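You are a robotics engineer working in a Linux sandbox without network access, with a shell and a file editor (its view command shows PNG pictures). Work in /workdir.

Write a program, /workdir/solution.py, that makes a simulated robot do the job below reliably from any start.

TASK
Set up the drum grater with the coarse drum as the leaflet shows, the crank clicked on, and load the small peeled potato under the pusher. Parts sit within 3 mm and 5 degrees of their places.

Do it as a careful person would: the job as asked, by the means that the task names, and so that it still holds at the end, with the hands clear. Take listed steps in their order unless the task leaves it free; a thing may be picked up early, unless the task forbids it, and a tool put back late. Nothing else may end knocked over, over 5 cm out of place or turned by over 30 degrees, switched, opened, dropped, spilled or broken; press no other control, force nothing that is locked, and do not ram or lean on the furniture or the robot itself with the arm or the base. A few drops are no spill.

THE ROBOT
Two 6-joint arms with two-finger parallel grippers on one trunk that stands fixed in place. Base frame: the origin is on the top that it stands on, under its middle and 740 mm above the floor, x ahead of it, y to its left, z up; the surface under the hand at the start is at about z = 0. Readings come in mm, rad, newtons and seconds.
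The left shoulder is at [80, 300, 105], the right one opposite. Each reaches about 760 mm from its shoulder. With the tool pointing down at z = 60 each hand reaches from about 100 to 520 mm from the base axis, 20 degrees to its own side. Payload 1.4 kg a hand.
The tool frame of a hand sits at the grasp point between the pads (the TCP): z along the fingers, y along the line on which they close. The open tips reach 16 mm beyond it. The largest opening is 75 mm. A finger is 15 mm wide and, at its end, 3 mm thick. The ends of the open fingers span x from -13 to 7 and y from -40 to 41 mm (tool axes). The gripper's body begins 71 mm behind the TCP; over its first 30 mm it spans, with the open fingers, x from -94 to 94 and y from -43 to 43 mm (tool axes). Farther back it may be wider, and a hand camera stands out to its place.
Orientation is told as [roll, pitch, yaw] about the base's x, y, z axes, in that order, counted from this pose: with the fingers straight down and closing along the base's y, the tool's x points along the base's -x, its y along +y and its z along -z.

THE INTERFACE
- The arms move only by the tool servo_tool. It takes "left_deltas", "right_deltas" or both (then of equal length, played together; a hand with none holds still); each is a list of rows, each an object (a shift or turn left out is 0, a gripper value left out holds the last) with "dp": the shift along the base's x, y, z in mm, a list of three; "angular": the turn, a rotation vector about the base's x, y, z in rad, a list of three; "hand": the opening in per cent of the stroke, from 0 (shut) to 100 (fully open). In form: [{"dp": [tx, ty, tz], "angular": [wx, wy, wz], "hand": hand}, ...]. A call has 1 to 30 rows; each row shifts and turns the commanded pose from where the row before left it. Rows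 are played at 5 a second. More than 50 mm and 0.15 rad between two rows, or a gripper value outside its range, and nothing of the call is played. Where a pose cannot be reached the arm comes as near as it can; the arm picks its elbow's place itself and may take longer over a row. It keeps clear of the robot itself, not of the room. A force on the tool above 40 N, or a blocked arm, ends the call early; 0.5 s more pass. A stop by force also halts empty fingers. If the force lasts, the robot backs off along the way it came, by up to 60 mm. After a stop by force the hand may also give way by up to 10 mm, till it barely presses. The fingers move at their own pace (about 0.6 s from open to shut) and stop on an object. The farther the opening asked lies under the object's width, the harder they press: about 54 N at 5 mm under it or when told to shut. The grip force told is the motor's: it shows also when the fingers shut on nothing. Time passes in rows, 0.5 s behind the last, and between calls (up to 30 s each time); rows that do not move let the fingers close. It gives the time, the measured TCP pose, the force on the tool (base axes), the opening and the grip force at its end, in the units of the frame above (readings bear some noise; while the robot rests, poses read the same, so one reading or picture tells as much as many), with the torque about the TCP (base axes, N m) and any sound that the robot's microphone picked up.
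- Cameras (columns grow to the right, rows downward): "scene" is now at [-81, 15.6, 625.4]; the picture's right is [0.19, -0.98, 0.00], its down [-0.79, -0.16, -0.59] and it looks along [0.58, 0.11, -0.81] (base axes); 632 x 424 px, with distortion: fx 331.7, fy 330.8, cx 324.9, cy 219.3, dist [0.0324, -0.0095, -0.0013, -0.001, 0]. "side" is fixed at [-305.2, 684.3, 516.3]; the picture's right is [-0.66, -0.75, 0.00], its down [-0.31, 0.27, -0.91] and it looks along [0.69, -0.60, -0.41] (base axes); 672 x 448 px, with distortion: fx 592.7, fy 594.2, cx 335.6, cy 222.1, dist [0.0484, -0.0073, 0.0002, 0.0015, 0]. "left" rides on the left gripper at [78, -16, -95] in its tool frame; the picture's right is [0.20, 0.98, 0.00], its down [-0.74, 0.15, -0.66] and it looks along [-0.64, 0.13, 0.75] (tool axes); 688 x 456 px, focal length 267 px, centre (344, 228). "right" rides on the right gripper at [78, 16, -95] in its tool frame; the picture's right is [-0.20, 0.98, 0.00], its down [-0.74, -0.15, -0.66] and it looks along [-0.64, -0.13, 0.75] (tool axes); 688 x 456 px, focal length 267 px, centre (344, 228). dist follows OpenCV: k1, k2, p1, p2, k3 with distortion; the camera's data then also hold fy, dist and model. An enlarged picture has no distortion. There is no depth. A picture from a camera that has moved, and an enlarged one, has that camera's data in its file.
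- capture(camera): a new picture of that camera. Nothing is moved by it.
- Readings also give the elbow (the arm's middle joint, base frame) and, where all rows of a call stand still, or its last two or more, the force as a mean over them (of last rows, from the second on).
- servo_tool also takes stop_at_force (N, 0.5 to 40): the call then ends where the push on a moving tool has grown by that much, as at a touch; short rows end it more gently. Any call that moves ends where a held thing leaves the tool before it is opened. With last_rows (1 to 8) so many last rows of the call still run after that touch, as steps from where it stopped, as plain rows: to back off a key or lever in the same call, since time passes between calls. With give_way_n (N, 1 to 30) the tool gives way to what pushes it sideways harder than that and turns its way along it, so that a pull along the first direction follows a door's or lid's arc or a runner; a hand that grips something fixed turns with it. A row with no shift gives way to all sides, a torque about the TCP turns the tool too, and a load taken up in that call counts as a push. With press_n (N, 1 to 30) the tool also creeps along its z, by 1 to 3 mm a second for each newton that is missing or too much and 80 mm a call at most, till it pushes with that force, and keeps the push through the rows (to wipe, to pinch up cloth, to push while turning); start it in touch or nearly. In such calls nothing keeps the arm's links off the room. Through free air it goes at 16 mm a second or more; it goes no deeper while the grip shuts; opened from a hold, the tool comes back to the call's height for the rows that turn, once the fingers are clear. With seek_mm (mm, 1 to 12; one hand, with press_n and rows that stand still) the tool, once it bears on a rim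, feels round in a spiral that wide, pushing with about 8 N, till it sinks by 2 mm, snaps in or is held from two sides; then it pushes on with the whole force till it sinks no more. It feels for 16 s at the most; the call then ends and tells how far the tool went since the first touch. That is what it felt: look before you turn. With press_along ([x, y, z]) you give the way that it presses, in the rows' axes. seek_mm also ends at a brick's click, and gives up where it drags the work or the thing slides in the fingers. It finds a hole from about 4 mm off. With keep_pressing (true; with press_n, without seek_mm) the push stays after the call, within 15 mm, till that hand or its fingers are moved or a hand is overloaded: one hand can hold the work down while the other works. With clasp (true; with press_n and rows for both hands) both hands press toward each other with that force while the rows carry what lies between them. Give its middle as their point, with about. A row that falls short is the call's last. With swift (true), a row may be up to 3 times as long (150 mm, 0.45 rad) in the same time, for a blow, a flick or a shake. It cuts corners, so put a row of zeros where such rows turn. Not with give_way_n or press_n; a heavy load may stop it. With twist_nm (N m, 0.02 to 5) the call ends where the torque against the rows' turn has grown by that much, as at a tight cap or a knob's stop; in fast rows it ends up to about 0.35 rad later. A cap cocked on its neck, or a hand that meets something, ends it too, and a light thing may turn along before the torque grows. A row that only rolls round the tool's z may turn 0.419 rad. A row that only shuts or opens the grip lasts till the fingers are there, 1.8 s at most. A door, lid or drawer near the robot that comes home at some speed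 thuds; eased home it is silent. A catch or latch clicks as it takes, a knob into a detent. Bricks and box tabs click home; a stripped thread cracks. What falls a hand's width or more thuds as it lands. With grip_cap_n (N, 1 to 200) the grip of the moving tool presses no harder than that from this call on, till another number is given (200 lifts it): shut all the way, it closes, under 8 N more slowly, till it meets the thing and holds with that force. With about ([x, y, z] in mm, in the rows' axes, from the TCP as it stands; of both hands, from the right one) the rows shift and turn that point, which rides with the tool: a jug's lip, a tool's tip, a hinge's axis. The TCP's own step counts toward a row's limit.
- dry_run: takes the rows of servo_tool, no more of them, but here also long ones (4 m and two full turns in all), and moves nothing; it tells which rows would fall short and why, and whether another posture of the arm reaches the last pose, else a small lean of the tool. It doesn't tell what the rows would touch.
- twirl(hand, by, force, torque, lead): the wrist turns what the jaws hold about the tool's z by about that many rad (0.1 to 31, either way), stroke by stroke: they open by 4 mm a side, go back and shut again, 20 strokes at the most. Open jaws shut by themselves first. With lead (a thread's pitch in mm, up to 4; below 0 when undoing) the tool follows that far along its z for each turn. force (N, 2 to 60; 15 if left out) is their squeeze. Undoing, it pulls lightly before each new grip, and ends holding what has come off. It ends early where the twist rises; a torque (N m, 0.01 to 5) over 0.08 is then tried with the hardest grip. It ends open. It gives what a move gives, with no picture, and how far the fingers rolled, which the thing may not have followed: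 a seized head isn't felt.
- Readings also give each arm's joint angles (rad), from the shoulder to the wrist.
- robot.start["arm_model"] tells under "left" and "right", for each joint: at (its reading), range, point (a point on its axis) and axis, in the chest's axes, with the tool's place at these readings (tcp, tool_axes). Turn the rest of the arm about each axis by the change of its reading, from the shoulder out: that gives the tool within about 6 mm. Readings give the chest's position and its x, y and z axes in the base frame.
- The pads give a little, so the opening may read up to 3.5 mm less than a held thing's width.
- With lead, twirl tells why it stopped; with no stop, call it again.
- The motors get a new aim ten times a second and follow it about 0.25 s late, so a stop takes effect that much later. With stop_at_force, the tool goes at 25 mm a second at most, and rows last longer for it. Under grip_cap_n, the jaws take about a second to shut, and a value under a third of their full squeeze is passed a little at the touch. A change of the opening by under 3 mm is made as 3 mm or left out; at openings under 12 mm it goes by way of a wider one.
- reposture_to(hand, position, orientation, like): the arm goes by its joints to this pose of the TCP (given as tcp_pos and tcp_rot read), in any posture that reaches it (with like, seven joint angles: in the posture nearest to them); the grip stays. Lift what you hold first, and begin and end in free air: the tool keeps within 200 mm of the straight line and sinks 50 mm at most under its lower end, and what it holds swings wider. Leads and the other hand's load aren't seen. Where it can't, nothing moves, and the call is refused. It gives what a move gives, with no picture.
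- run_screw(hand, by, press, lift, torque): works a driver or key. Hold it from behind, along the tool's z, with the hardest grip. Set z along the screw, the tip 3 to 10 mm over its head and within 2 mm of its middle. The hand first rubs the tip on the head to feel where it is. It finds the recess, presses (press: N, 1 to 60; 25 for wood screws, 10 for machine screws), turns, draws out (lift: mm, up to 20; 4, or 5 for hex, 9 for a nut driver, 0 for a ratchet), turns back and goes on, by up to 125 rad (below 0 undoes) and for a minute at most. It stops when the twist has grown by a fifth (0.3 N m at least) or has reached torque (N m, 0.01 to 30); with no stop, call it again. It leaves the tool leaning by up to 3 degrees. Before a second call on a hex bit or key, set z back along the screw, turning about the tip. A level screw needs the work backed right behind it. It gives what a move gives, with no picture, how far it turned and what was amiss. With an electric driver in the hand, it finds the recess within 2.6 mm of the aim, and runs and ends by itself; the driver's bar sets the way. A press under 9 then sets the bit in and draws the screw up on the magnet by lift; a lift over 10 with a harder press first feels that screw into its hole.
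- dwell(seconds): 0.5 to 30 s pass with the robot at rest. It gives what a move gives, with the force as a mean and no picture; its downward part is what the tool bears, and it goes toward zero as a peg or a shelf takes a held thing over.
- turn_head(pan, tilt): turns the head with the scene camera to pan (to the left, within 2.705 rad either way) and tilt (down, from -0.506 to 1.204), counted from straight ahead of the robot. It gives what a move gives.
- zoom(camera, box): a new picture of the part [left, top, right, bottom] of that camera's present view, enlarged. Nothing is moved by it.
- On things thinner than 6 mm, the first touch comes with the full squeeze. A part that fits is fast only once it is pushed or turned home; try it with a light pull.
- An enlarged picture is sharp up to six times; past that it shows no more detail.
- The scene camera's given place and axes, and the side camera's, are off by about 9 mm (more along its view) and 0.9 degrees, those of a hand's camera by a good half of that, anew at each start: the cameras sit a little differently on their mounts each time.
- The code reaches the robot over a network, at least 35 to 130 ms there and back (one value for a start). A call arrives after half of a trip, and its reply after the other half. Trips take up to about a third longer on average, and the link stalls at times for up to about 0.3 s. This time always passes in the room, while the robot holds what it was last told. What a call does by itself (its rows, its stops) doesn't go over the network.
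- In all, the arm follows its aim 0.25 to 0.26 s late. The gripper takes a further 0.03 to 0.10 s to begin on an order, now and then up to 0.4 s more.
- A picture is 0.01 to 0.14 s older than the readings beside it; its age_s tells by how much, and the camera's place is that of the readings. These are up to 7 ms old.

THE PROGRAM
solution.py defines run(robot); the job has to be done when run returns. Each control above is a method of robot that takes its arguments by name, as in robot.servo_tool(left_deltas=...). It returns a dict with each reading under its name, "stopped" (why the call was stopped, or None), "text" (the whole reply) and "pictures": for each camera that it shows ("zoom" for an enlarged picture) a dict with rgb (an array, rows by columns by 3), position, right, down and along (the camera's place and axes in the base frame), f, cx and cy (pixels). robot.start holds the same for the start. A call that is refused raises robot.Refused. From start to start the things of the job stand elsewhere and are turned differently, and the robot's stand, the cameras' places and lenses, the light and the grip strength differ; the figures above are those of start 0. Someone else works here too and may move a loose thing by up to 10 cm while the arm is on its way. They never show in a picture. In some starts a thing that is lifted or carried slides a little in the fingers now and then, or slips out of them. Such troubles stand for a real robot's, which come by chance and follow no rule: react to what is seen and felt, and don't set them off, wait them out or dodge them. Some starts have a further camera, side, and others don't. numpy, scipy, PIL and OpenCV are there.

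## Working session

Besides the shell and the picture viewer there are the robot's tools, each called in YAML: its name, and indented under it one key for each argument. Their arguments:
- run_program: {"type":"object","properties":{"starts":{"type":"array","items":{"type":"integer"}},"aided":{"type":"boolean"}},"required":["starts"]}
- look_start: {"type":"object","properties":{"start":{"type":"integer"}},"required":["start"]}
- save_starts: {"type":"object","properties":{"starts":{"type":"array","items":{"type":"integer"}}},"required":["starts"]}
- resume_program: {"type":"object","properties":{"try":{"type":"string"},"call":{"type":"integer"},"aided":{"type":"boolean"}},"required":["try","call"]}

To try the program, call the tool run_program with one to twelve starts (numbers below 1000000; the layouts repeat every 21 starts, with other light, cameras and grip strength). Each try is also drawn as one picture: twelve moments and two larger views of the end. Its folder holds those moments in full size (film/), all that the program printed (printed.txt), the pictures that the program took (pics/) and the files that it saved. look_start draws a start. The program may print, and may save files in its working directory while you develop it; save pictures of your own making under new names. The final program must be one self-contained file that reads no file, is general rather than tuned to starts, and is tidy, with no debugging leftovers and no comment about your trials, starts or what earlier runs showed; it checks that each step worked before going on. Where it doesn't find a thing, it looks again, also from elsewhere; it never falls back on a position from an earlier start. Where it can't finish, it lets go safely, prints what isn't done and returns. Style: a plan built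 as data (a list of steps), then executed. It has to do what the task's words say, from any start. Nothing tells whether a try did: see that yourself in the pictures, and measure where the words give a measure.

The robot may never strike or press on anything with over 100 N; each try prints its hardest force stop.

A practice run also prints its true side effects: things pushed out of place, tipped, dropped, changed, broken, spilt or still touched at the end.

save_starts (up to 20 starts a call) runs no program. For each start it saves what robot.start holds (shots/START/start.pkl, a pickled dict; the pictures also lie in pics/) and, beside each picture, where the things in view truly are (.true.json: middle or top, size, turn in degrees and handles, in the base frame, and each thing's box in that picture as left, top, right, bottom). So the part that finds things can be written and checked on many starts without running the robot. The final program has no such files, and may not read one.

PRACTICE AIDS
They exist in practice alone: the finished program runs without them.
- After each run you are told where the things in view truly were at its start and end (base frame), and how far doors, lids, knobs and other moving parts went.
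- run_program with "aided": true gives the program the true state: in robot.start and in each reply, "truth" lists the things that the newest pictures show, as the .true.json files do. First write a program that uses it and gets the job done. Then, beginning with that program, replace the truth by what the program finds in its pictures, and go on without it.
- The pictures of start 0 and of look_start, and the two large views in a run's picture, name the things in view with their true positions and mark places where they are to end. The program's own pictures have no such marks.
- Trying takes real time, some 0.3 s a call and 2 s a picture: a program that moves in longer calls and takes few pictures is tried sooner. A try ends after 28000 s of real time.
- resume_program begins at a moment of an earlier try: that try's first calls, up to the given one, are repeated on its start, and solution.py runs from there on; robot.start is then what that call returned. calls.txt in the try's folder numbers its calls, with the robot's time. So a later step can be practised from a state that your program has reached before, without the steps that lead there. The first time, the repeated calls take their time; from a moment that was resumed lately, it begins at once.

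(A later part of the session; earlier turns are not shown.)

```bash
cd /workdir; cat src/g_arm.py src/i_grasp.py
```

```text
# ----------------------------------------------------------------------------
# Moving the arms
# ----------------------------------------------------------------------------

LOG = []  # DEV
STROKE = 75.0
STIFFNESS = np.array([80, 80, 80, 10, 10, 10]) * 1e3      # N mm per rad
DEAD_BAND = np.array([5.5, 15.5, 15, 16, 14, 10]) * 1e-3  # rad: how far a joint stops short of its aim
SCATTER = np.array([1.9, 2.8, 3.7, 3.4, 2.9, 2.4]) * 1e-3  # rad: how much that varies from move to move
BACKLASH = np.array([2.7, 0, 0, 0, 0, 0]) * 1e-3          # rad, to either side, where gravity does not take it up
LASTING_ERROR, PASSING_ERROR = 1.1 * DEG, 0.35 * DEG      # of a joint's reading
NO_WRENCH = np.zeros(6)
BACKING = 3.0                                             # N: how much harder than the push a backer pushes


class Trouble(Exception):
    """Something went wrong that another go may mend."""


def succeeds(action, *arguments):
    """Runs an action; a trouble in it is told, and ends only that action."""
    try:
        action(*arguments)
    except Exception as trouble:
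        print('Trouble: %s.' % trouble)
        return False
    return True


def wrench_at(hand, point, force, torque=(0, 0, 0)):
    """A force at a point and a torque, as a wrench about the tool."""
    return np.concatenate([force, np.cross(point - hand[:3, 3], force) + torque])


class Arm:
    """One arm: where it truly is, and the aims that bring its soft, sticky joints elsewhere."""

    def __init__(self, side, reply):
        self.side, self.held = side, None
        self.hand, self.links = Frame(side + ' hand'), Frame(side + ' arm')
        self.camera = Frame(side, camera_mount(side), parent=self.hand)
        self.aim = self.read = inverse(side, read_pose(reply, side))[0]
        self.heading, self.lash, self.shy = np.zeros(6), np.zeros(6), 0.0
        self.lag = np.column_stack([np.zeros(6), DEAD_BAND])
        self.lag_spread = np.tile(np.diag([0.004, 0.002]) ** 2, (6, 1, 1))
        self.errors = np.zeros(12)
        self.spread = np.diag(np.repeat([LASTING_ERROR, PASSING_ERROR], 6) ** 2)
        self.update(reply)

    @property
    def offset(self):
        return self.errors[:6] + self.errors[6:]

    @property
    def q(self):
        return self.read + self.offset + self.lash

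    def update(self, reply):
        read = inverse(self.side, read_pose(reply, self.side))[0]
        self.moved = read - self.read
        self.lash = np.clip(self.lash - self.moved, -BACKLASH, BACKLASH)
        self.lag_spread[:, 0, 0] += 0.003 ** 2 * np.linalg.norm(self.moved)
        keep = np.concatenate([np.ones(6), np.full(6, math.exp(-np.linalg.norm(self.moved) / 0.7))])
        self.errors = keep * self.errors
        self.spread = np.outer(keep, keep) * self.spread + np.diag((1 - keep ** 2) * PASSING_ERROR ** 2)
        self.read, self.opening = read, float(np.clip(reply[self.side + '_opening'], 0, STROKE))
        self.force = np.array(reply[self.side + '_ft_force'])
        self.place()

    def place(self):
        both = np.hstack([np.eye(6), np.eye(6)])
        self.root = np.linalg.cholesky(both @ self.spread @ both.T + np.eye(6) * (0.04 * DEG) ** 2)
        self.hand.local, self.hand.shape = forward(self.side, self.q), hand_shape(self.side, round(self.opening))
        self.hand.slack = jacobian(self.side, self.q) @ self.root
        self.links.shape = Balls(link_centres(self.side, self.q), LINK_RADII)

    def ghost(self, q):
        """The hand and the links as they would stand in another posture."""
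        return [Frame('hand', forward(self.side, q), self.hand.shape),
                Frame('arm', shape=Balls(link_centres(self.side, q), LINK_RADII))]

    def learn(self, u, covariance):
        """Takes in what a picture has told about the hand's pose, in units of its slack."""
        gain = self.spread @ np.vstack([np.eye(6), np.eye(6)]) @ np.linalg.inv(self.root).T
        self.errors = self.errors + gain @ u
        self.spread = self.spread - gain @ (np.eye(6) - covariance) @ gain.T
        self.place()

    def solve(self, T):
        q, room = inverse(self.side, T)
        if np.min(room) < 0:
            raise Trouble('the %s hand cannot reach there' % self.side)
        return q

    def load(self):
        """The wrench that bears what the hand holds."""
        if self.held is None:
            return NO_WRENCH
        return wrench_at(self.hand.T, self.held.centre, WEIGHTS[self.held.name] * Z)

    def rows(self, postures, wrench):
        """Rows that lead through the postures, aiming past the joints' friction."""
        wrench = wrench + self.load()
        last, aim, rows = self.q, forward(self.side, self.aim), []
        moving = np.ptp([last, *postures], axis=0) > 0.0012
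        self.heading, self.run = np.zeros(6), np.zeros(6)
        for q in postures:
            change, last = q - last, q
            heading = moving * np.where(np.abs(change) > 2e-4, np.sign(change), self.heading)
            self.run = np.where(heading == self.heading, self.run, 0) + np.abs(change)
            self.heading, self.bend = heading, jacobian(self.side, q).T @ wrench / STIFFNESS
            past = self.lag[:, 0] + np.where(heading, (self.lag[:, 1] + BACKLASH) * heading, -self.lash)
            self.aim = np.clip(q - self.offset + past + self.bend, Q_LOW, Q_HIGH)
            step = step_to(aim, forward(self.side, self.aim))
            count = int(max(np.linalg.norm(step[:3]) / 49, np.linalg.norm(step[3:]) / 0.147)) + 1
            rows += [{'dp': (step[:3] / count).tolist(), 'angular': (step[3:] / count).tolist()}] * count
            aim = forward(self.side, self.aim)
        return rows

    def adapt(self):
        """Learns each joint's sag and dead band from where a move through free air has left it."""
        for j, heading in enumerate(self.heading):
            h, spread = np.array([1, heading]), self.lag_spread[j]
            surprise = self.aim[j] - self.bend[j] - self.read[j] - h @ self.lag[j]
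            if surprise * heading > 0 or self.run[j] > 0.002 < self.moved[j] * heading or self.run[j] > 0.02:
                gain = spread @ h / (h @ spread @ h + SCATTER[j] ** 2)
                self.lag[j] += gain * surprise
                self.lag_spread[j] = spread - np.outer(gain, h @ spread) + np.eye(2) * 0.0003 ** 2

    def lose_aim(self):
        """After a stop, the aim lies about where the arm is."""
        self.aim, self.lag[:, 0] = self.read, 0
        self.lag_spread[:, 0, 0] += 0.01 ** 2

    def mended(self, T, point, weights):
        """A posture nearer to a pose by as few joints as will do, since each joint that moves adds scatter."""
        here = self.hand.T @ pose(point)
        J = jacobian(self.side, self.q)
        J[:3] += np.cross(J[3:].T, here[:3, 3] - self.hand.T[:3, 3]).T
        J, miss, choices = weights @ J, weights @ step_to(here, T @ pose(point)), []
        for used in itertools.product((0, 1), repeat=6):
            change = np.linalg.lstsq(J * used, miss, rcond=None)[0]
            scatter = 0.5 * ((J * used * SCATTER) ** 2).sum()
            choices.append((((J @ change - miss) ** 2).sum() + scatter + 300 * change @ change, used, change))
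        return self.q + min(choices, key=lambda choice: choice[:2])[2]

    def along_joints(self, goal, pace=1.0):
        """Postures on the straight way in joint space, slow at both ends."""
        poses = forward(self.side, np.linspace(self.q, goal, 9))
        mm, rad = 8 * np.max([gap(A, B) for A, B in zip(poses, poses[1:])], 0)
        count = int(1.5 * max(mm / 40, rad / 0.12) / pace) + 2
        t = np.arange(1, count + 1) / count
        return self.q + (3 * t ** 2 - 2 * t ** 3)[:, None] * (goal - self.q)

    def along_line(self, T, stride=8.0, partly=False):
        """Postures on the straight way to a pose of the hand; if partly, only as far as the arm reaches."""
        step = step_to(self.hand.T, T)
        count = int(max(np.linalg.norm(step[:3]) / stride, np.linalg.norm(step[3:]) * 180 / stride)) + 1
        poses = np.array([nudged(self.hand.T, step * k / count) for k in range(1, count + 1)])
        if partly:
            q, room = inverse(self.side, poses)
            return [self.q, *q[np.cumprod(room > -0.01) > 0]]
        return self.solve(poses)


class Body:
    """Both arms, and the calls that move them."""

    def __init__(self, robot):
        self.robot, self.clicks = robot, 0
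        self.arms = {side: Arm(side, robot.start) for side in SIDE}

    def note(self, reply):
        for arm in self.arms.values():
            arm.update(reply)
        self.clicks += bool(re.search(r'heard.*(snap|click)', reply['text']))
        return reply

    def play(self, paths, wrenches=None):
        """Plays postures for one arm or both; with wrenches the arms are taken to be in touch."""
        rows = {arm: arm.rows(path, (wrenches or {}).get(arm, NO_WRENCH)) for arm, path in paths.items()}
        count = max(map(len, rows.values()))
        for first in range(0, count, 30):
            reply = self.note(self.robot.servo_tool(**{
                arm.side + '_deltas': (own + [{}] * (count - len(own)))[first:first + 30]
                for arm, own in rows.items()}))
            cut = re.search(r'.*(stopped|out of reach|short by).*', reply['text'])
            if cut or reply['stopped']:
                for arm in rows:
                    arm.lose_aim()
                    arm.shy += 12 * ("robot's body" in reply['text'])
                raise Trouble('a move ended early: %s' % (reply['stopped'] or cut.group(0)))
        for arm in paths if wrenches is None else ():
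            arm.adapt()

    def line(self, arm, T, stride=8.0, partly=False):
        self.play({arm: arm.along_line(T, stride, partly)})

    def settle(self, arm, T, point=(0, 0, 0), way=(0, 0, 0)):
        """Goes to a pose, and mends it till a point of the hand's frame lies right, above all across a way.

        Gives how far off the hand stays.
        """
        weights = np.diag([1, 1, 1, 45, 45, 45.0])
        weights[:3, :3] -= 0.65 * np.outer(way, way)
        if gap(arm.hand.T, T)[0] > 5:
            self.line(arm, T, 5)
        offs = []
        for count in range(7):
            q = arm.mended(T, point, weights)
            offs.append(np.linalg.norm(weights @ step_to(arm.hand.T @ pose(point), T @ pose(point))))
            LOG.append('(%.1f' % offs[-1] + (' F%.0f)' % np.linalg.norm(arm.force) if offs[-1] > 2 else ')'))  # DEV
            is_blocked = count >= 2 and min(offs[-3:]) > 2 and np.ptp(offs[-3:]) < 0.8
            if count == 6 or offs[-1] < 0.55 or is_blocked or np.abs(q - arm.q).max() < 0.0012:
                break
            self.play({arm: [q]})
        return offs[-1]

    def advance(self, arm, goal, way, lead, limit, blend, backer=None):
        """Feels its way along a line toward a pose, pushing harder while it sticks; gives how far short it ends.

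        lead is the point of the hand's frame that pushes, limit(distance) the hardest push at a
        distance from the goal, and blend(distance) how much of its drift off the line is mended.
        A backer is an arm that bears on the work from the other side and pushes back.
        """
        force, stuck, rubbing, stand, clicks = 0.0, 0, 0.0, backer and backer.q, self.clicks
        while stuck < 2 and self.clicks == clicks:
            tip = apply(arm.hand.T, lead)
            left = way @ (apply(goal, lead) - tip)
            if left < 0.4:
                break
            stride = min(left + 0.5, 3.0 if force or left < 10 or blend(left) == 1 else 6)
            drift = step_to(arm.hand.T @ pose(lead), shifted(goal, -left * way) @ pose(lead))
            T = shifted(nudged(arm.hand.T @ pose(lead), blend(left) * drift), stride * way) @ pose(-lead)
            paths, wrenches = {arm: arm.along_line(T, 3)}, {arm: wrench_at(T, apply(T, lead), force * way)}
            if backer:
                paths[backer] = [stand]
                wrenches[backer] = wrench_at(backer.hand.T, apply(T, lead), -(force + BACKING) * way)
            self.play(paths, wrenches)
            moved, felt = way @ (apply(arm.hand.T, lead) - tip), -arm.force @ way
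            LOG.append('%.1f/%.0f/%.0f' % (left, force, felt) + ('/%.0f' % (backer.force @ way) if backer else ''))  # DEV
            is_enough = max(force, felt - rubbing) >= limit(left)
            stuck = stuck + 1 if moved < 0.25 * stride and is_enough else 0
            if moved > 0.7 * stride and not force:
                rubbing = np.clip(felt, 0, 2)
            if moved < 0.4 * stride and not is_enough:
                force += max(1.0, 0.3 * force)
            elif moved > 1.1 * stride:
                force = max(0.0, 0.6 * force - 0.5)
            force = min(force, limit(left))
        return way @ (apply(goal, lead) - apply(arm.hand.T, lead))

    def drag(self, arm, poses, wrench, free, most):
        """Leads a thing that drags through poses, pulling along the free axes as much as it lags."""
        wrench = wrench.copy()
        for T in poses:
            self.play({arm: arm.along_line(T, 6)}, {arm: wrench})
            J = jacobian(arm.side, arm.q)
            give = (J / STIFFNESS @ J.T)[np.ix_(free, free)]
            lag = step_to(arm.hand.T, T)[free]
            wrench[free] = np.clip(wrench[free] + 0.5 * np.linalg.solve(give, lag), -most, most)
            LOG.append(str(np.round(lag * [1, 1, 57][:len(lag)])) + str(np.round(wrench[free])))  # DEV

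    def relax(self, *arms):
        """Takes the tension out of arms that are in touch."""
        for _ in range(1 + any(np.linalg.norm(arm.force) > 7 for arm in arms)):
            self.play({arm: [arm.q, arm.q] for arm in arms}, {})

    def fingers(self, arms, opening, force=200):
        rows = [{'hand': float(np.clip(100 * opening / STROKE, 0, 100))}, {}, {}]
        self.note(self.robot.servo_tool(**{arm.side + '_deltas': rows for arm in arms}, grip_cap_n=force))
# ----------------------------------------------------------------------------
# Choosing how to hold a part
# ----------------------------------------------------------------------------

def round_pinches(point, axis, width, depths, step=30):
    return [(point, T[:3, :3] @ np.roll(axis, 1), width, depths) for T in spins(axis, step, 180)]


# Where a part can be pinched: the point, the line of closing, the width, and how far toward the tips it lies.
PINCHES = {
    'base': [(at(45, 0, 66), X, 49.4, (-4,)), (at(45, 0, 66), Y, 47.4, (-4,))],
    'bowl': [(at(48, 0, 36), unit((1, 0, -0.14)), 2, (0,))],
    'housing': [(at(z=z), across, width, (-4, 3)) for z in (110, 125, 140) for across, width in ((X, 58), (Y, 54))]
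    + [(at(x, 0, 62), Y, 63.4, (0,)) for x in (-22, 0, 22)],
    'pin': [(at(9), Y, 18, (4, 7, 9.5)), (at(6), Y, 18, (9.5,)), (at(52), Y, 7.1, (9.5,)), (at(60), Y, 7.1, (9.5,))],
    'drum': [(at(4), Y, 59, (1, 5)), (at(45), Y, 52.6, (3,))],
    'crank': round_pinches(KNOB, X, 21.8, (5, 9), 15),
    'potato': [(at(), Y, 42.5, (6,))],
    'pusher': round_pinches(at(z=69), Z, 29.6, (0, 4), 15)
    + [(at(z=26), X, 49.2, (2,)), (at(z=26), Y, 45.4, (2,))],
}
# The directions that may point up when a part is set down.
STEADY = {'bowl': [Z], 'housing': [Z, X], 'pin': [Z], 'drum': [X], 'crank': [Y, -Y], 'potato': [Z],
          'pusher': [Z]}
SPARE = {'bowl': 26, 'base': 26, 'pin': 20, 'crank': 14}    # how much wider than the part the fingers open
# Where the fingertips push a part home, and their opening.
PUSHES = {'pin': (at(), 0), 'drum': (at(), 49), 'crank': (at(24), 0), 'housing': (at(z=156), 47), 'pusher': (at(z=74), 0)}
LIFT, STAND_OFF, REGRASP = 45.0, 18.0, 9.0
# A hand's pose in a part's frame, with how far behind it the hand is well clear of the part.
Grip = collections.namedtuple('Grip', 'local point width opening back cost')


def hand_gap(side, opening, G, shape):
    """How clear a hand at G stays of a shape."""
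    points = np.concatenate(hand_skin(side, opening))
    return min(shape.height_over(apply(G, points), 12).min(),
               hand_shape(side, opening).height_over(apply(inv(G), shape.skin(6)), 12).min())


@functools.lru_cache(maxsize=None)
def grips(name, side):
    """The ways in which a hand can close on a part, as poses in the part's frame."""
    shape, found = SHAPES[name], []
    for point, across, width, depths in PINCHES[name]:
        opening, first = int(min(STROKE, width + SPARE.get(name, 20))), unit(np.cross(across, (0.6, 0.8, 0) if across[2] ** 2 > 0.5 else Z))
        for T, sign, depth in itertools.product(spins(across, 360 if name == 'potato' else 10), (1, -1), depths):
            G = frame(point, T[:3, :3] @ first, sign * across) @ pose(at(1.5 - 0.3 * depth, 0, -depth))
            if hand_gap(side, int(width + 3), G, shape) > -0.6 and all(
                    hand_gap(side, opening, G @ pose(-back * Z), shape) > 4 for back in (-3, 20, 40)):
                x, y, z = apply(inv(G), shape.skin(6)).T
                nearest = (z + np.maximum(0, -x - 4))[(x < 20) & (np.abs(y) < opening / 2 + 20)].min()
                found.append(Grip(G, point, width, opening, max(48, 34 - nearest), 0.1 * max(depth, 0)))
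    return found


@functools.lru_cache(maxsize=None)
def pushes(name, side):
    """The ways in which the fingertips can bear on a part to push it home."""
    (point, opening), seat = PUSHES[name], SEATS[name]
    way, found = seat.way @ seat.local[:3, :3], []
    straight = frame(at(), way, Y)
    rolls = spins(Z, {'crank': 15, 'housing': 90, 'pusher': 15}.get(name, 360))
    corners = Shape(*finger_solids(opening)).corners
    for roll, ahead, aside in itertools.product(rolls, range(-30, 61, 10), range(-45, 46, 15) if opening == 0 else [0]):
        G = straight @ roll @ turn(-ahead * DEG * Y) @ turn(aside * DEG * X)
        placed = apply(G, corners)
        leading = placed[placed @ way > (placed @ way).max() - 0.5]
        G = shifted(G, point - (leading.min(0) + leading.max(0)) / 2)
        if all(hand_gap(side, opening, shifted(G, -back * way), SHAPES[name]) > 0.6 * back for back in (2, 8)):
            found.append(Grip(G, point, opening, opening, 40, 5 * (1 - G[:3, 2] @ way)))
    return found


def prospects(arm, name, ways, poses, travel, obstacles, strict=1.0):
    """The cost of each way to hold a part at each of its poses, where it also has to travel straight."""
    batch = 4000 // len(ways) + 1
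    if len(poses) > batch:
        return np.vstack([prospects(arm, name, ways, poses[k:k + batch], travel, obstacles, strict)
                          for k in range(0, len(poses), batch)])
    H = poses[:, None] @ np.array([way.local for way in ways])
    stops = np.array([H, H @ np.array([pose(-way.back * Z) for way in ways]), shifted(H, travel)])
    q, room = inverse(arm.side, stops)
    room = room.min(0)
    lever = poses[:, None, :3, :3] @ np.array([SHAPES[name].centre - way.point for way in ways])[..., None]
    twist = WEIGHTS[name] * np.abs((np.cross(lever[..., 0], Z) * H[..., :3, 1]).sum(-1))
    cost = np.where(room > 0.07 * strict, 0.15 / np.maximum(room, 0.01) + twist / 40, np.inf)
    cost += np.array([way.cost for way in ways])
    others = [o for o in obstacles if o.name != arm.side + ' plate']
    for opening, width in {(way.opening, way.width) for way in ways}:
        alike = np.array([(way.opening, way.width) == (opening, width) for way in ways])
        fingers, rest = hand_skin(arm.side, int(opening))
        fingers, shut = fingers + Z, finger_skin(int(width)) + Z
        for k, points, least in ((0, rest, 6), (0, fingers, 1.5), (0, shut, 1.5), (0, None, 8), (1, rest, 6),
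                                 (1, fingers, 3), (1, None, 8), (2, rest, 6), (2, None, 8)):
            open_ = np.isfinite(cost) & alike
            if not open_.any():
                break
            if points is None:
                links = link_centres(arm.side, q[k][open_])
                own = own_clearance(apply(stops[k][open_], np.vstack([fingers[::4], rest[::2]])), links) - arm.shy
                clear = np.minimum(clearance(links[:, 1:], others, arm.shy + BERTH, LINK_RADII[1:]), own - 8)
            else:
                clear = clearance(apply(stops[k][open_], points), obstacles, arm.shy)
            tight = 1 / np.maximum(clear, 0.1)
            price = 0.8 * max(least, 3) * tight + (points is rest and not k) * (13 * tight) ** 2
            cost[open_] += np.where(clear > least * strict, price, np.inf)
    return cost


def goals(name, parent_pose):
    """The poses at which a part may be let go on its seat, their costs, and the way back from them."""
    seat = SEATS[name]
    way = parent_pose[:3, :3] @ seat.way
    T = shifted(parent_pose @ seat.local, -seat.short * way)
    back = -(seat.clear - seat.short + STAND_OFF) * way
    if name == 'crank':
        angles = np.arange(-110, 111, 10) * DEG
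        return np.array([T @ turn(a * X) for a in angles]), np.abs(angles), back
    return variants(name, T), np.zeros(len(variants(name, T))), back


def rest_poses(name, spots):
    """The poses in which a part can be set down at these spots, each with some of its variants."""
    return np.array([variants(name, resting(SHAPES[name], up, spot, yaw * DEG))[::3] for spot in spots
                     for up in STEADY[name] for yaw in range(0, 360, 360 if name in ('bowl', 'potato') else 20)])


def choose(thing, parent_pose, obstacles, spots, strict=1.0):
    """The arm and grip for the first leg of a part's way to its seat, and where that leg ends if not there.

    obstacles holds what each arm has to keep clear of. Where no grip suits both ends, the part is
    set down on the way, twice at the most.
    """
    name, arms = thing.name, list(obstacles)
    ways = {arm: grips(name, arm.side) for arm in arms}
    starts, (ends, extra, back) = variants(name, thing.T), goals(name, parent_pose)
    first = {a: prospects(a, name, ways[a], starts, LIFT * Z, obstacles[a], strict) for a in arms}
    last = {a: (prospects(a, name, ways[a], ends, back, obstacles[a], strict) + extra[:, None]).min(0) for a in arms}
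    onward, via = dict(last), {}
    if min((first[a] + last[a]).min() for a in arms) > 2 * REGRASP:
        rests = rest_poses(name, spots())
        between = {a: prospects(a, name, ways[a], rests.reshape(-1, 4, 4), LIFT * Z, obstacles[a])
                   .reshape(*rests.shape[:2], -1) for a in arms if len(rests)}
        for _ in range(2 if between else 0):
            after = np.min([(between[a] + onward[a]).min((1, 2)) for a in arms], 0) + REGRASP
            via = {a: (between[a] + after[:, None, None]).reshape(-1, len(ways[a])) for a in arms}
            onward = {a: np.minimum(last[a], via[a].min(0)) for a in arms}
    arm = min(arms, key=lambda a: (first[a] + onward[a]).min())
    total = first[arm] + onward[arm]
    if not np.isfinite(total.min()):
        if strict > 0.3:
            return choose(thing, parent_pose, obstacles, spots, strict - 0.4)
        raise Trouble('no hand can bring the %s to its place' % name)
    start, k = np.unravel_index(total.argmin(), total.shape)
    rest = None if last[arm][k] <= onward[arm][k] else rests.reshape(-1, 4, 4)[via[arm][:, k].argmin()]
    LOG.append(np.round((first[arm].min(), first[arm][start, k], onward[arm][k]), 1))  # DEV
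    return arm, ways[arm][k], starts[start], rest
```

```bash
cd /workdir; cat src/h_sight.py
```

```text
# ----------------------------------------------------------------------------
# Finding things and keeping track of them
# ----------------------------------------------------------------------------

HEAD_AIM = {'pan': -0.1, 'tilt': 0.95}
CELL = 100.0
CELLS = [at(x, y) for x in np.arange(50, 651, CELL) for y in np.arange(-600, 601, CELL)]
FLAT = ('board', 'leaflet', 'base')
TOPS = {'board': 10.0, 'base': 14.5}
PARTS = ('fine drum', 'housing', 'bowl', 'drum', 'pusher', 'potato', 'crank', 'pin')
LOOK_ALIKE = {'housing': turn(math.pi * Z), 'pusher': turn(math.pi / 2 * Z)}
# A thing's telling colour, the least of it that shows (square mm), and the least support for a find.
SIGNS = {'board': ('wood', 9000, 0.3), 'leaflet': ('black', 300, 0.3), 'base': ('green', 4500, 0.4),
         'drum': ('red', 300, 0.4), 'fine drum': ('yellow', 300, 0.4), 'pusher': ('green', 1200, 0.4),
         'potato': ('potato', 300, 0.4), 'crank': ('green', 250, 0.4), 'pin': ('red', 80, 0.4),
         'housing': ('cream', 3000, 0.35), 'bowl': ('steel', 3000, 0.4)}


def root_of(covariance):
    values, vectors = np.linalg.eigh(covariance)
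    return vectors * np.sqrt(np.where(values > 1e-10, values, 0))


def widened(S, more):
    return root_of(S @ S.T + more @ more.T)


def loosened(thing, more, about=None):
    """A thing's slack and more, with turns about a point of its parent's frame; turns that don't show are left out."""
    more = more.copy()
    if about is not None:
        more[:3] += np.cross(more[3:].T, thing.local[:3, 3] - about).T
    S = widened(thing.slack, more)
    if thing.name in ROUND:
        axis = thing.local[:3, :3] @ ROUND[thing.name]
        S[3:] -= (np.eye(3) if thing.name == 'potato' else np.outer(axis, axis)) @ S[3:]
    return S


def loosen(thing, more, about=None):
    thing.slack = loosened(thing, more, about)


def reseat(thing, memory=0.0, along=0.5):
    """Draws what is believed of a seated part back into its seat's play, keeping a share of the rest."""
    seat, T = SEATS[thing.name], in_line(thing)
    if thing.name == 'bowl':
        thing.local, thing.slack = pose(at(*thing.local[:2, 3], seat.local[2, 3])), level_slack(1.5, 0)
        return
    thing.local, thing.slack = nudged(T, memory * step_to(T, thing.local)), memory * thing.slack
    way, fresh = np.abs(seat.way), math.sqrt(1 - memory ** 2)
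    loosen(thing, slack(along * way + fresh * seat.play * (1 - way), fresh * 1.2 + way * along * (thing.name == 'crank')))


def age(thing, along=0.5):
    """Lets a thing have shifted a little since it was last seen."""
    if on_seat(thing):
        reseat(thing, 0.5, along)
    else:
        loosen(thing, level_slack(0.7, 0.4) if thing.name in FLAT else slack((0.5, 0.5, 0.3), 0.5))


def astray(thing):
    """The slack for a thing that is not just where it was: slid in the fingers, along its seat, or on the table."""
    if on_seat(thing):
        return loosened(thing, slack(1.5 + 5 * np.abs(SEATS[thing.name].way), 4))
    if thing.parent:
        return loosened(thing, slack((8, 2, 8), (5, 14, 5)), at())
    return loosened(thing, level_slack(10, 7) if thing.name in FLAT else slack((11, 11, 6), (5, 5, 13)))


def stitch(whole, tiles, size):
    """One picture, size times as large, from enlarged tiles of different brightness."""
    wanted = cv2.resize(whole.rgb, None, fx=size, fy=size).astype(np.float32)
    total, weight = np.zeros_like(wanted), np.full(wanted.shape[:2], 1e-6, np.float32)
    middle = size * (whole.middle + 0.5)
    for tile in tiles:
        k, rgb = size * whole.f / tile['f'], np.asarray(tile['rgb'], np.float32)
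        M = np.column_stack([k * np.eye(2), middle - 0.5 - k * (np.array([tile['cx'], tile['cy']]) - 0.5)])
        fade = np.minimum(cv2.distanceTransform(np.pad(np.ones(rgb.shape[:2], np.uint8), 1), cv2.DIST_C, 3), 40)
        fade = cv2.warpAffine(fade[1:-1, 1:-1] - 1, M, weight.shape[::-1])
        rgb = cv2.warpAffine(rgb, M, weight.shape[::-1])
        a, b = wanted[fade > 0][::37, 1], rgb[fade > 0][::37, 1]
        plain = (np.maximum(a, b) < 240) & (np.minimum(a, b) > 30)
        total += rgb * fade[..., None] * (np.median(a[plain] / b[plain]) if plain.any() else 1)
        weight += fade
    return {'rgb': total / weight[..., None], 'f': size * whole.f, 'cx': middle[0], 'cy': middle[1]}


class Sight:
    """What is known of where things are, and the looks that keep it true."""

    def __init__(self, body):
        self.body, self.robot, self.arms = body, body.robot, list(body.arms.values())
        self.things, self.head, self.whole, self.view, self.cradles = [], Frame('scene'), {}, None, {}
        self.plates = [Frame(side + ' plate', pose(column(side) * [1, 1, 0]), SHAPES['plate']) for side in SIDE]
        for arm in self.arms:
            self.whole[arm.camera] = View(arm.camera, self.robot.capture(camera=arm.side)['pictures'][arm.side])
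            arm.camera.slack = slack((5.5, 3, 5.5), 0.35)

    def get(self, name):
        return next((thing for thing in self.things if thing.name == name), None)

    def __getitem__(self, name):
        if not self.get(name):
            raise Trouble('the %s is not to be seen' % name)
        return self.get(name)

    def scenery(self):
        return [*self.things, *self.plates, *(f for arm in self.arms for f in (arm.hand, arm.links))]

    def level(self, spot):
        """The height of the table, board or base under a spot."""
        return max([TOPS[t.name] for t in self.things
                    if t.name in TOPS and t.shape.height_over(apply(inv(t.T), [at(*spot[:2], 5)]))[0] < 0], default=0.0)

    def note_cradle(self, thing):
        """A part that lies as it was laid out has its cradle under it."""
        rise = thing.T[2, 0]
        if thing.name in CRADLES and self.level(thing.centre) and (0.2 < rise < 0.5 or thing.name == 'drum' and rise < 0.1):
            self.cradles[thing.name] = Frame('cradle', pose(thing.T[:3, 3] * (1, 1, 0), rot(yaw_of(thing.T) * Z)),
                                             CRADLES[thing.name])

    def panorama(self):
        """The whole table, sharp, from the head."""
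        if self.head not in self.whole:
            self.body.note(self.robot.turn_head(**HEAD_AIM))
        picture = self.robot.capture(camera='scene')['pictures']['scene']
        if self.head not in self.whole:
            self.head.local, self.head.slack = camera_pose(picture), slack(9, 0.9)
        whole = self.whole[self.head] = View(self.head, picture)
        tile = whole.size // 3 + (10, 7)
        corners = [(whole.size - tile) * (i, j) // 2 for j in range(3) for i in range(3)]
        tiles = [self.robot.zoom(camera='scene', box=[*c.tolist(), *(c + tile).tolist()]) for c in corners]
        return View(self.head, stitch(whole, [t['pictures']['zoom'] for t in tiles], 3), whole.white)

    def guesses(self, thing, view, ups, cells):
        """The poses in which a thing's lines best match the view, the best first."""
        colour, area, _ = SIGNS[thing.name]
        shape, found = thing.shape, []
        carried = [t for t in self.things if thing in t.lineage()]
        unclaimed = cv2.integral(view.colours[COLOURS.index(colour)] * self.unclaimed(view, colour))
        for cell in cells:
            spot = cell if thing.name in FLAT else cell + self.level(cell) * Z
            middle = spot + shape.half.min() * Z
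            scale = view.f / np.linalg.norm(middle - view.camera.T[:3, 3])
            pixel, reach = view.project(middle), (shape.radius + 0.4 * CELL) * scale
            (x0, y0), (x1, y1) = np.clip([pixel - reach, pixel + reach], 0, view.size).astype(int)
            if unclaimed[y1, x1] - unclaimed[y0, x1] - unclaimed[y1, x0] + unclaimed[y0, x0] < area * scale ** 2:
                continue
            shrink = int(np.clip(shape.radius * scale / 16, 2, 6))
            maps = view.search_maps(shrink)
            reach = np.ceil(np.abs(view.project(middle + 0.55 * CELL * np.array([X + Y, X - Y])) - pixel).max(0) / shrink)
            reach = reach.astype(int)
            for up in ups:
                for yaw in self.headings(thing, up):
                    thing.local = resting(shape, up, spot, yaw)
                    trace = Trace(view, thing, carried, 110)
                    if len(trace) > 20:
                        index, layers, offsets, weights = template(trace, shrink)
                        score = match_template(maps, layers, (trace.pixels[index] + offsets + 0.5) / shrink - 0.5,
                                               weights, -reach, 2 * reach + 1)
                        best = np.unravel_index(score.argmax(), score.shape)
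                        there = pixel + shrink * (best[::-1] - reach)
                        rise = 0 if thing.name in FLAT else self.level(view.on_level(there, middle[2])) - spot[2]
                        place = view.on_level(there, middle[2] + rise)
                        found.append((score[best], shifted(thing.local, place - middle)))
        return [T for _, T in sorted(found, key=lambda item: -item[0])]

    @staticmethod
    def headings(thing, up):
        if thing.name == 'leaflet':
            return np.arange(-12, 13, 4) * DEG
        if thing.name == 'board':
            return np.arange(0, 180, 6) * DEG
        if thing.name == 'potato' or abs(up @ ROUND.get(thing.name, at())) > 0.9:
            return [0.0]
        return np.arange(0, 360, 8 if thing.name == 'base' else 12) * DEG

    def unclaimed(self, view, colour):
        """Where in the view a colour is not that of a thing already found."""
        free = np.ones(view.size[::-1], np.float32)
        for thing in self.things:
            for solid in thing.shape.solids:
                if COLOURS[solid.colour] == colour != 'cream' or thing.name == 'leaflet' and colour != 'cream':
                    outline = cv2.convexHull(view.project(apply(thing.T, solid.corners)).astype(np.int32))
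                    cv2.fillConvexPoly(free, outline, 0)
        return free

    def overlap(self, thing):
        """How deep a thing lies in the others."""
        points = apply(thing.T, np.vstack([thing.shape.skin(20), *(s.centre for s in thing.shape.solids)]))
        others = [o for o in self.scenery() + [TRUNK] if o is not thing and o.name != 'board']
        if thing.name in FLAT:
            return max([2 * thing.shape.half[1] - 30 - np.linalg.norm(o.centre - thing.centre)
                        for o in self.things if o.name == thing.name], default=0)
        return -min(o.shape.height_over(apply(inv(o.T), points)).min() for o in others)

    def search(self, thing, view):
        """Looks all over the view for a thing, and adds it to those known."""
        name, needed, before = thing.name, SIGNS[thing.name][2], thing.local
        cells = [c for c in CELLS if name == 'leaflet' or c[0] < 600]
        best = needed, None
        for ups in RESTS[name]:
            tried = []
            for T in self.guesses(thing, view, ups, cells):
                thing.local = T
                if any(gap(T, U)[0] < 15 and gap(T, U)[1] < 0.35 for U in tried) or self.overlap(thing) > 14:
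                    continue
                tried.append(T)
                play = level_slack(10, 5) if name in FLAT else slack((6, 6, 2), (6, 6, 7))
                fit = Fit({thing: play, self.head: self.head.slack * (name in FLAT)}, self.scenery())
                if fit.lock(view, thing, best[0]) and self.overlap(thing) < 8:
                    trace = Trace(view, thing, self.scenery())
                    score = fit.support[view, thing] * min(1, 0.2 + len(trace) / trace.unhidden)
                    best = max(best, (score, thing.local), key=lambda find: find[0])
                fit.set(0 * fit.u)
                if len(tried) == 8:
                    break
            if best[0] > needed + 0.2:
                break
        thing.local = before if best[1] is None else best[1]
        if best[1] is not None:
            thing.slack = level_slack(12, 2) if name in FLAT else slack(4, 3)
            self.things.append(thing)
        return best[1] is not None

    def keep(self, fit):
        """Stores what a fit has told of each frame."""
        covariance = np.linalg.inv(fit.information)
        for f, (_, S, part) in fit.free.items():
            f.slack = root_of(S @ covariance[part, part] @ S.T)
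        for arm in self.arms:
            if arm.hand in fit.free:
                part = fit.free[arm.hand][2]
                arm.learn(fit.u[part], covariance[part, part])

    def calibrate(self, view):
        """Finds where the head's camera truly sits, from the arms' plates and the flat things."""
        flat = [t for t in self.things if t.name in FLAT]
        fit = Fit({self.head: self.head.slack, **{t: t.slack for t in flat},
                   **{p: level_slack(0.5, 0.2) for p in self.plates}}, self.scenery())
        for thing in flat + self.plates:
            fit.lock(view, thing, 0.25)
        fit.finish()
        self.keep(fit)

    def survey(self):
        """Finds again, in a new panorama, all that has been lost or moved; gives the parts not found."""
        view = self.view = self.panorama()
        for thing in sorted(self.things, key=lambda t: len(t.lineage())):
            if thing in self.things and thing.name != 'leaflet' and not self.confirm(thing, view):
                if thing.name not in FLAT:
                    self.forget(thing)
                else:
                    self.things.remove(thing)
                    if not self.search(thing, view):
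                        self.things.append(thing)
        for name in FLAT + PARTS:
            if name == PARTS[0] and np.abs(self.head.slack).max() > 5:
                self.calibrate(view)
            for _ in range(sum(t.name == name for t in self.things), 1 + (name in FLAT[:2])):
                if not self.is_seated(name, view) and not self.search(Frame(name, shape=SHAPES[name]), view):
                    break
        return [name for name in ('base',) + PARTS if not self.get(name)]

    def confirm(self, thing, view):
        """Whether a thing is about where it is taken to be, or too much hidden to tell."""
        trace = Trace(view, thing, self.scenery())
        if on_seat(thing) and thing.name == 'potato':
            return self.hopper_is_loaded(view)
        if len(trace) < 0.4 * trace.unhidden and not on_seat(thing) or any(arm.held is thing for arm in self.arms):
            return True
        before, is_loose = thing.T, not on_seat(thing) and thing.name not in FLAT
        if on_seat(thing):
            age(thing, 1.5)
        elif not is_loose:
            loosen(thing, level_slack(2, 1.5))
        fit = Fit({thing: slack((3, 3, 0.5), (1, 1, 3)) if is_loose else thing.slack}, self.scenery())
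        fit.lock(view, thing, SIGNS[thing.name][2])
        if not is_loose:
            self.keep(fit)
        elif gap(before, thing.T)[0] < 3:
            thing.local = before
        else:
            thing.slack = slack(4, 3)
        LOG.append('%s%d' % (thing.name[:3], 100 * fit.support.get((view, thing), 0)))  # DEV
        return bool(fit.pairs)

    def is_seated(self, name, view):
        """Whether a lost part is on its way into its seat; if so, it is known again."""
        seat = SEATS.get(name)
        parent = seat and self.get(seat.on)
        if not parent or parent.name != 'base' and not on_seat(parent):
            return False
        thing, finds = Frame(name, seat.local, SHAPES[name], parent), []
        if name == 'potato':
            finds = [(1, thing.local, thing.slack)] * self.hopper_is_loaded(view)
        else:
            turns = [turn(a * DEG * X) for a in range(-48, 97, 16)] if name == 'crank' else [np.eye(4)]
            for short, T in itertools.product(np.arange(-16 * (name == 'pusher'), seat.touch - 3, 12), turns):
                thing.local, thing.slack = shifted(seat.local @ T, -short * seat.way), np.zeros((6, 6))
                reseat(thing, 0, 5)
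                fit = Fit({thing: thing.slack}, self.scenery())
                if fit.lock(view, thing, SIGNS[name][2]):
                    self.keep(fit)
                    finds.append((fit.support[view, thing], thing.local, thing.slack))
        if finds:
            _, thing.local, thing.slack = max(finds, key=lambda find: find[0])
            self.things.append(thing)
            LOG.append('seated %s %.2f' % (name, _))  # DEV
        return bool(finds)

    def hopper_is_loaded(self, view):
        """Whether the potato shows in the hopper, or holds the pusher up."""
        pusher = self.get('pusher')
        if pusher and on_seat(pusher):
            return bool(miss(pusher)[0] > -10)
        mouth = apply(self['housing'].T, [at(x, y, 156) for x in range(-22, 23, 2) for y in range(-20, 21, 2)])
        share = sample(view.colours[COLOURS.index('potato')], view.project(mouth)).mean()
        LOG.append('hopper %.2f' % share)  # DEV
        return bool(share > 0.08)

    def forget(self, thing):
        self.things = [t for t in self.things if thing not in t.lineage()]

    def is_bare(self, spot, radius):
        """Whether the last panorama shows nothing but table or board round a spot."""
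        pixels = self.view.project(np.vstack([circle(spot, r, Z, 90) for r in np.arange(4, radius, 2.0)]))
        slope = np.hypot(*(sample(s, pixels) for s in self.view.slopes)).max(-1)
        return self.view.inside(pixels).all() and (slope > 6).mean() < 0.004

    def close_up(self, camera, things):
        """An enlarged picture of as much of the things as a camera sees, or None."""
        whole, margin = self.whole[camera], 9 if camera is self.head else 28
        pixels = np.vstack([Trace(whole, thing, self.scenery(), 120).pixels for thing in things])
        if len(pixels) < 16:
            return None
        low, high = pixels.min(0) - margin, pixels.max(0) + margin
        size = np.clip(((high - low) / whole.size).max(), 1 / 6, 1) * whole.size
        corner = np.clip((low + high - size) / 2, 0, whole.size - size)
        box = np.concatenate([corner, corner + size]).astype(int).tolist()
        return View(camera, self.robot.zoom(camera=camera.name, box=box)['pictures']['zoom'], whole.white)

    def look(self, things, cameras, around=(), wide=False):
        """Takes pictures of things and mends all poses by them; things around them help where they show."""
        views = [self.close_up(c, [*things, *around] if wide and c is not self.head else things) for c in cameras]
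        views = [view for view in views if view]
        frames = dict.fromkeys(f for thing in [*things, *around, *cameras] for f in thing.lineage())
        for f in frames:
            if f.shape in SHAPES.values():
                age(f)
        slacks = {f: f.slack for f in frames}
        wider = {**slacks, **{f: astray(f) for f in (*things, *(t.lineage()[-1] for t in things if on_seat(t)))}}
        fit, wanted = match([slacks, wider], self.scenery(), views, things, around)
        self.keep(fit)
        for thing in things:
            if any(t is thing for _, t in wanted) and not any(t is thing for _, t in fit.pairs):
                raise Trouble('the %s is not where it was' % thing.name)
        return fit

    def calibrate_hands(self):
        """Finds where the hands' cameras truly sit, from the fingers at a few openings."""
        fits = {arm: Fit({arm.camera: arm.camera.slack}, []) for arm in self.arms}
        for opening in (STROKE, 40, 12):
            self.body.fingers(self.arms, opening)
            for arm, fit in fits.items():
                fingers = Frame('fingers', shape=Shape(*finger_solids(round(arm.opening, 1))), parent=arm.hand)
                fit.lock(self.close_up(arm.camera, [fingers]), fingers)
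        for fit in fits.values():
            fit.finish()
            self.keep(fit)

    def turns_out_otherwise(self, thing, fit):
        """Whether the pictures of a look fit a thing better the other way round; if so, it is turned."""
        views = [view for view, seen in fit.pairs if seen is thing]
        if thing.name not in LOOK_ALIKE or not views:
            return False
        start, results = thing.local, []
        for change in (np.eye(4), LOOK_ALIKE[thing.name]):
            thing.local = start @ change
            trial = Fit({thing: slack(2, 1.5)}, self.scenery())
            _, support = trial.polish([(view, thing) for view in views], trial.u, trial.information, (3, 1.6, 1))
            results.append((np.mean(list(support.values())), thing.local))
        better = results[1][0] > results[0][0] + 0.025
        thing.local = results[1][1] if better else start
        return better
```

```bash
cd /workdir; sed -n 1,250p src/j_job.py
```

```text
# ----------------------------------------------------------------------------
# Skills
# ----------------------------------------------------------------------------

# Postures that keep the right arm out of the head's view; the second bares what the first hides.
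PARKED = np.array([[-1.65, -0.1, 1.55, 1.3, 0, 0], [-2.35, 0.25, 1.25, 1.4, 0, 0]])
SQUEEZE = {'potato': 5}
BASE_YAW = -90 * DEG            # the drum's side to the left, the crank's to the right, the pin's to the robot
BASE_REACH = (255, 320)         # how far ahead both hands get at all sides of the grater
SLIDING = slack((3, 1.2, 3), (2.5, 5, 2.5))
# Where a part is offered, try after try, beside the place at which its seat is seen.
PECKS = [(0, 0), (0, 0), (1.4, 0), (-1.4, 0), (0, 1.4), (0, -1.4), (1.8, 1.8), (-1.8, -1.8), (1.8, -1.8), (-1.8, 1.8)]


class Job:
    def __init__(self, robot):
        self.body = Body(robot)
        self.sight, self.arms = Sight(self.body), self.body.arms
        self.grips, self.exits, self.origins, self.watchers, self.is_clicked = {}, {}, {}, [], False

    # Moving about

    def obstacles(self, arm, *apart):
        other = self.arms[OTHER[arm.side]]
        things = [*self.sight.things, *self.sight.plates, *self.sight.cradles.values(), TRUNK, other.hand, other.links]
        return [t for t in things if t is not arm.held and t not in apart]

    def travel(self, arm, q):
        path = Space(arm, self.obstacles(arm)).route(arm.q, q)
        if path is None:
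            raise Trouble('the %s arm finds no free way' % arm.side)
        for posture in path:
            self.body.play({arm: arm.along_joints(posture)})

    def park(self, *arms, posture=0):
        for arm in arms:
            q = PARKED[posture] * (-SIDE[arm.side], 1, 1, 1, 1, 1)
            if np.abs(q - arm.q).max() > 0.1:
                self.travel(arm, q)

    def unfold(self):
        """Raises both hands clear of whatever lies under them, and swings them aside."""
        paths = {}
        for arm in self.arms.values():
            H = arm.hand.T
            across = np.cross(Z, unit((H[:3, 3] - column(arm.side)) * [1, 1, 0]))
            if H[2, 3] < 200:
                paths[arm] = arm.along_line(nudged(H, np.concatenate([(220 - H[2, 3]) * Z, -0.45 * across])), 14)
        if paths:
            self.body.play(paths)
        self.body.play({arm: arm.along_joints(PARKED[0] * (-SIDE[side], 1, 1, 1, 1, 1))
                        for side, arm in self.arms.items()})
        self.sight.calibrate_hands()

    def tidy_up(self):
        """Frees both hands from whatever they were at, and parks them."""
        self.watchers = []
        for arm in sorted(self.arms.values(), key=lambda a: a.held is None):
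            if arm.held:
                self.put_back(arm)
            if arm in self.grips:
                self.body.relax(arm)
                self.body.fingers([arm], self.grips.pop(arm).opening, 20)
            self.leave(arm)
        self.park(*self.arms.values())

    def take_stock(self):
        """Looks over the whole table, a second time with the arms elsewhere if a part is missing."""
        self.tidy_up()
        for posture in range(len(PARKED)):
            self.park(*self.arms.values(), posture=posture)
            if not set(self.sight.survey()) & {'base', *SEATS}:
                break
        self.park(*self.arms.values())
        self.is_clicked = self.is_clicked and self.is_on('crank')

    # Looking

    def see(self, things, arm):
        """Looks at things from a hand and from the head, and makes sure that they are where they were."""
        around = [t for t in self.sight.things if t not in things
                  and (t.name in ('board', 'base') or on_seat(t) and t.name != 'potato')]
        arms = [*self.watchers, arm]
        cameras = [self.sight.head, *(a.camera for a in arms)]
        if any(np.linalg.norm(a.hand.slack[:3], 2) > 5 for a in arms):
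            self.sight.look(things, cameras, around, wide=True)
        return self.sight.look(things, cameras, around)

    def watch(self, arm, end):
        """Brings the idle hand to where its camera sees from the side how a held part meets its seat."""
        idle, thing, seat = self.arms[OTHER[arm.side]], arm.held, SEATS[arm.held.name]
        parent, head = self.sight[seat.on], self.sight.head.T[:3, 3]
        mouth = apply(parent.T, apply(seat.local, seat.lead) - seat.touch * seat.way)
        q, room = inverse(idle.side, np.array([
            frame(mouth, rot(a * DEG * Z) @ rot(b * DEG * Y) @ X, Z) @ turn(c * DEG * Z) @ pose(-back * Z)
            for a in range(0, 360, 15) for b in (0, 15, 30) for c in range(0, 360, 30) for back in (120, 180)]))
        q = q[room > 0.2]
        q = q[Space(idle, self.obstacles(idle) + arm.ghost(arm.solve(end))).clearance(q) > 35]
        marks = np.vstack([apply(t.T, t.shape.skin(12)) for t in (thing, parent)])
        marks = marks[np.argsort(np.linalg.norm(marks - mouth, axis=1))[:70]]
        screens = [t for t in self.sight.scenery() if t not in (thing, parent, idle.hand, idle.links)]

        def worth(posture):
            eye = apply(forward(idle.side, posture), idle.camera.local[:3, 3])
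            shown = 1 - hidden_by(screens, eye, marks).mean() - hidden_by(idle.ghost(posture), head, marks).mean()
            aside = np.linalg.norm(np.cross(unit(eye - mouth), unit(head - mouth)))
            return shown * aside ** 2 - 0.0005 * np.linalg.norm(eye - mouth) - 0.03 * np.linalg.norm(posture - idle.q)

        best = max(q, key=worth, default=None)
        LOG.append('watch %.2f of %d' % (worth(best) if len(q) else 0, len(q)))  # DEV
        if len(q) and worth(best) > 0.15 and succeeds(self.travel, idle, best):
            self.watchers = [idle]

    def check_hold(self, arm, *others):
        """Looks how the part lies in the fingers, for it may have slid."""
        loosen(arm.held, SLIDING, at())
        self.see([arm.held, *others], arm)

    # Handling

    def reach(self, arm, thing, grip, within=1.6):
        """Brings the fingers to their places on a thing, by eye."""
        self.body.fingers([arm], grip.opening, 20)
        expected = thing.centre
        self.travel(arm, arm.solve(thing.T @ grip.local @ pose(-grip.back * Z)))
        self.grips[arm], self.exits[arm] = grip, [arm.hand.T]
        fit = self.see([thing], arm)
        if np.linalg.norm(thing.centre - expected) > 22 or not thing.parent and self.sight.turns_out_otherwise(thing, fit):
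            raise Trouble('the %s lies otherwise than it seemed' % thing.name)
        rest = apply(thing.T @ grip.local, hand_skin(arm.side, int(grip.opening))[1])
        if clearance(rest, self.obstacles(arm, thing), 0) < 1.5 + 0.3 * np.linalg.norm(thing.centre - expected).clip(0, 12):
            raise Trouble('the %s hand has no room at the %s' % (arm.side, thing.name))
        spare = 0
        for back in (grip.back - 12, 0, 0):
            T = thing.T @ grip.local @ pose(-back * Z)
            if gap(arm.hand.T, T @ pose(-spare * Z))[0] < within:
                break
            if self.body.settle(arm, T @ pose(-spare * Z)) > 2.2 and not back:
                spare = 1.5
                self.body.line(arm, arm.hand.T @ pose(-6 * Z), 3)
                self.body.settle(arm, T @ pose(-spare * Z))
            self.see([thing], arm)

    def close_on(self, arm, thing, grip, force):
        self.body.fingers([arm], 0, force)
        LOG.append('opening %.1f' % arm.opening)  # DEV
        if not max(grip.width - 5, 2) < arm.opening < grip.width + 5:
            raise Trouble('the fingers did not close on the %s' % thing.name)

    def pick(self, arm, thing, grip):
        self.reach(arm, thing, grip)
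        self.close_on(arm, thing, grip, SQUEEZE.get(thing.name, 200))
        self.origins[arm], self.exits[arm] = (thing.T, arm.hand.T), [shifted(arm.hand.T, LIFT * Z)]
        thing.attach(arm.hand)
        thing.slack, arm.held = np.zeros((6, 6)), thing
        self.leave(arm)
        self.check_hold(arm)

    def leave(self, arm):
        """Takes a hand out into free air by the way that it came."""
        for T in self.exits.pop(arm, ()):
            self.body.line(arm, T, 5, partly=True)

    def let_go(self, arm, parent=None):
        thing, arm.held = arm.held, None
        if thing:
            thing.attach(parent)
            thing.slack = np.zeros((6, 6))
            loosen(thing, slack(2, 2.5))
        self.exits[arm] = [arm.hand.T @ pose(-self.grips[arm].back * Z)]
        self.body.relax(arm)
        self.body.fingers([arm], self.grips.pop(arm).opening, 20)
        self.leave(arm)

    def as_held(self, arm):
        return self.grips[arm]._replace(local=inv(arm.held.local))

    def put_down(self, arm, T, look=True):
        """Sets the held part down at T."""
        thing = arm.held
        self.travel(arm, arm.solve(shifted(T, LIFT * Z) @ inv(thing.local)))
        if look:
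            self.check_hold(arm)
        self.exits[arm] = [arm.hand.T]
        self.body.settle(arm, shifted(T, (7 if look else 30) * Z) @ inv(thing.local))
        lead = apply(thing.local, thing.shape.centre)
        self.body.advance(arm, shifted(T, -6 * Z) @ inv(thing.local), -Z, lead, lambda left: 2, lambda left: 0.5)
        self.let_go(arm)
        loosen(thing, slack((5, 5, 2), (4, 4, 8)))

    def put_back(self, arm):
        """Returns a part to where it was taken from, unless it has left the fingers or sticks on its seat."""
        thing = arm.held
        self.body.fingers([arm], 0, SQUEEZE.get(thing.name, 200))
        LOG.append('opening %.1f' % arm.opening)  # DEV
        if arm.opening < 2:
            arm.held = None
            return self.sight.forget(thing)
        is_seen = succeeds(self.check_hold, arm)
        for T in self.exits.pop(arm, ()):
            way = unit(T[:3, 3] - arm.hand.T[:3, 3])
            if self.body.advance(arm, T, way, at(), lambda left: 8, lambda left: 0.3) > 12:
                self.let_go(arm)
                return self.sight.forget(thing)
        origin, hand = self.origins[arm]
        cost = prospects(arm, thing.name, [self.as_held(arm)], origin[None], LIFT * Z, self.obstacles(arm), 0.1)
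        if is_seen and np.isfinite(cost).all():
            self.put_down(arm, origin)
        else:
            self.put_down(arm, hand @ thing.local, look=False)
        self.sight.forget(thing)

    def free_spots(self, thing):
        """A few places, far apart, where a thing can be set down."""
        radius, spots = np.linalg.norm(np.sort(thing.shape.half)[1:]) + 8, []
        others = [t for t in self.sight.things + self.sight.plates + [TRUNK] if t is not thing and t.name != 'board']
        grid = [at(x, y) for x in range(110, 440, 25) for y in range(-480, 481, 25)]
        grid = np.array([spot + self.sight.level(spot) * Z for spot in grid])
        room = np.min([t.shape.height_over(apply(inv(t.T), grid + 15 * Z), 200) for t in others], 0)
        for spot in grid[np.argsort(-np.minimum(room, 120) + 0.1 * np.abs(grid[:, 1]))][:(room > radius).sum()]:
            if len(spots) < 5 and all(np.linalg.norm(spot - s) > 130 for s in spots) and self.sight.is_bare(spot, radius):
                spots.append(spot)
        if thing.name == 'housing' and thing.T[2, 2] > 0.99:
            spots.append(at(*thing.centre[:2], self.sight.level(thing.centre)))
        return spots

    def fetch(self, name):
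        """Gets a part into a hand in such a way that it can go to its seat; gives the arm."""
        for _ in range(4):
            thing, parent = self.sight[name], self.sight[SEATS[name].on]
            self.sight.note_cradle(thing)
            obstacles = {arm: self.obstacles(arm, thing) for arm in self.arms.values()}
            arm, grip, start, rest = choose(thing, parent.T, obstacles, lambda: self.free_spots(thing))
            thing.attach(None, start)
            self.pick(arm, thing, grip)
            if rest is None:
                return arm
            self.put_down(arm, rest)
            self.see([thing], arm)
            self.park(arm)
        raise Trouble('no grip on the %s leads to its place' % name)

    def insert(self, arm, backer=None):
        """Brings the held part before its seat, lines it up by eye and feels it in; gives how far short it ends."""
        thing = arm.held
        seat, parent = SEATS[thing.name], self.sight[SEATS[thing.name].on]
        ends, extra, back = goals(thing.name, parent.T)
        cost = prospects(arm, thing.name, [self.as_held(arm)], ends, back, self.obstacles(arm), 0.3)[:, 0] + extra
        if not np.isfinite(cost.min()):
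            raise Trouble('the %s lies askew in the fingers' % thing.name)
```

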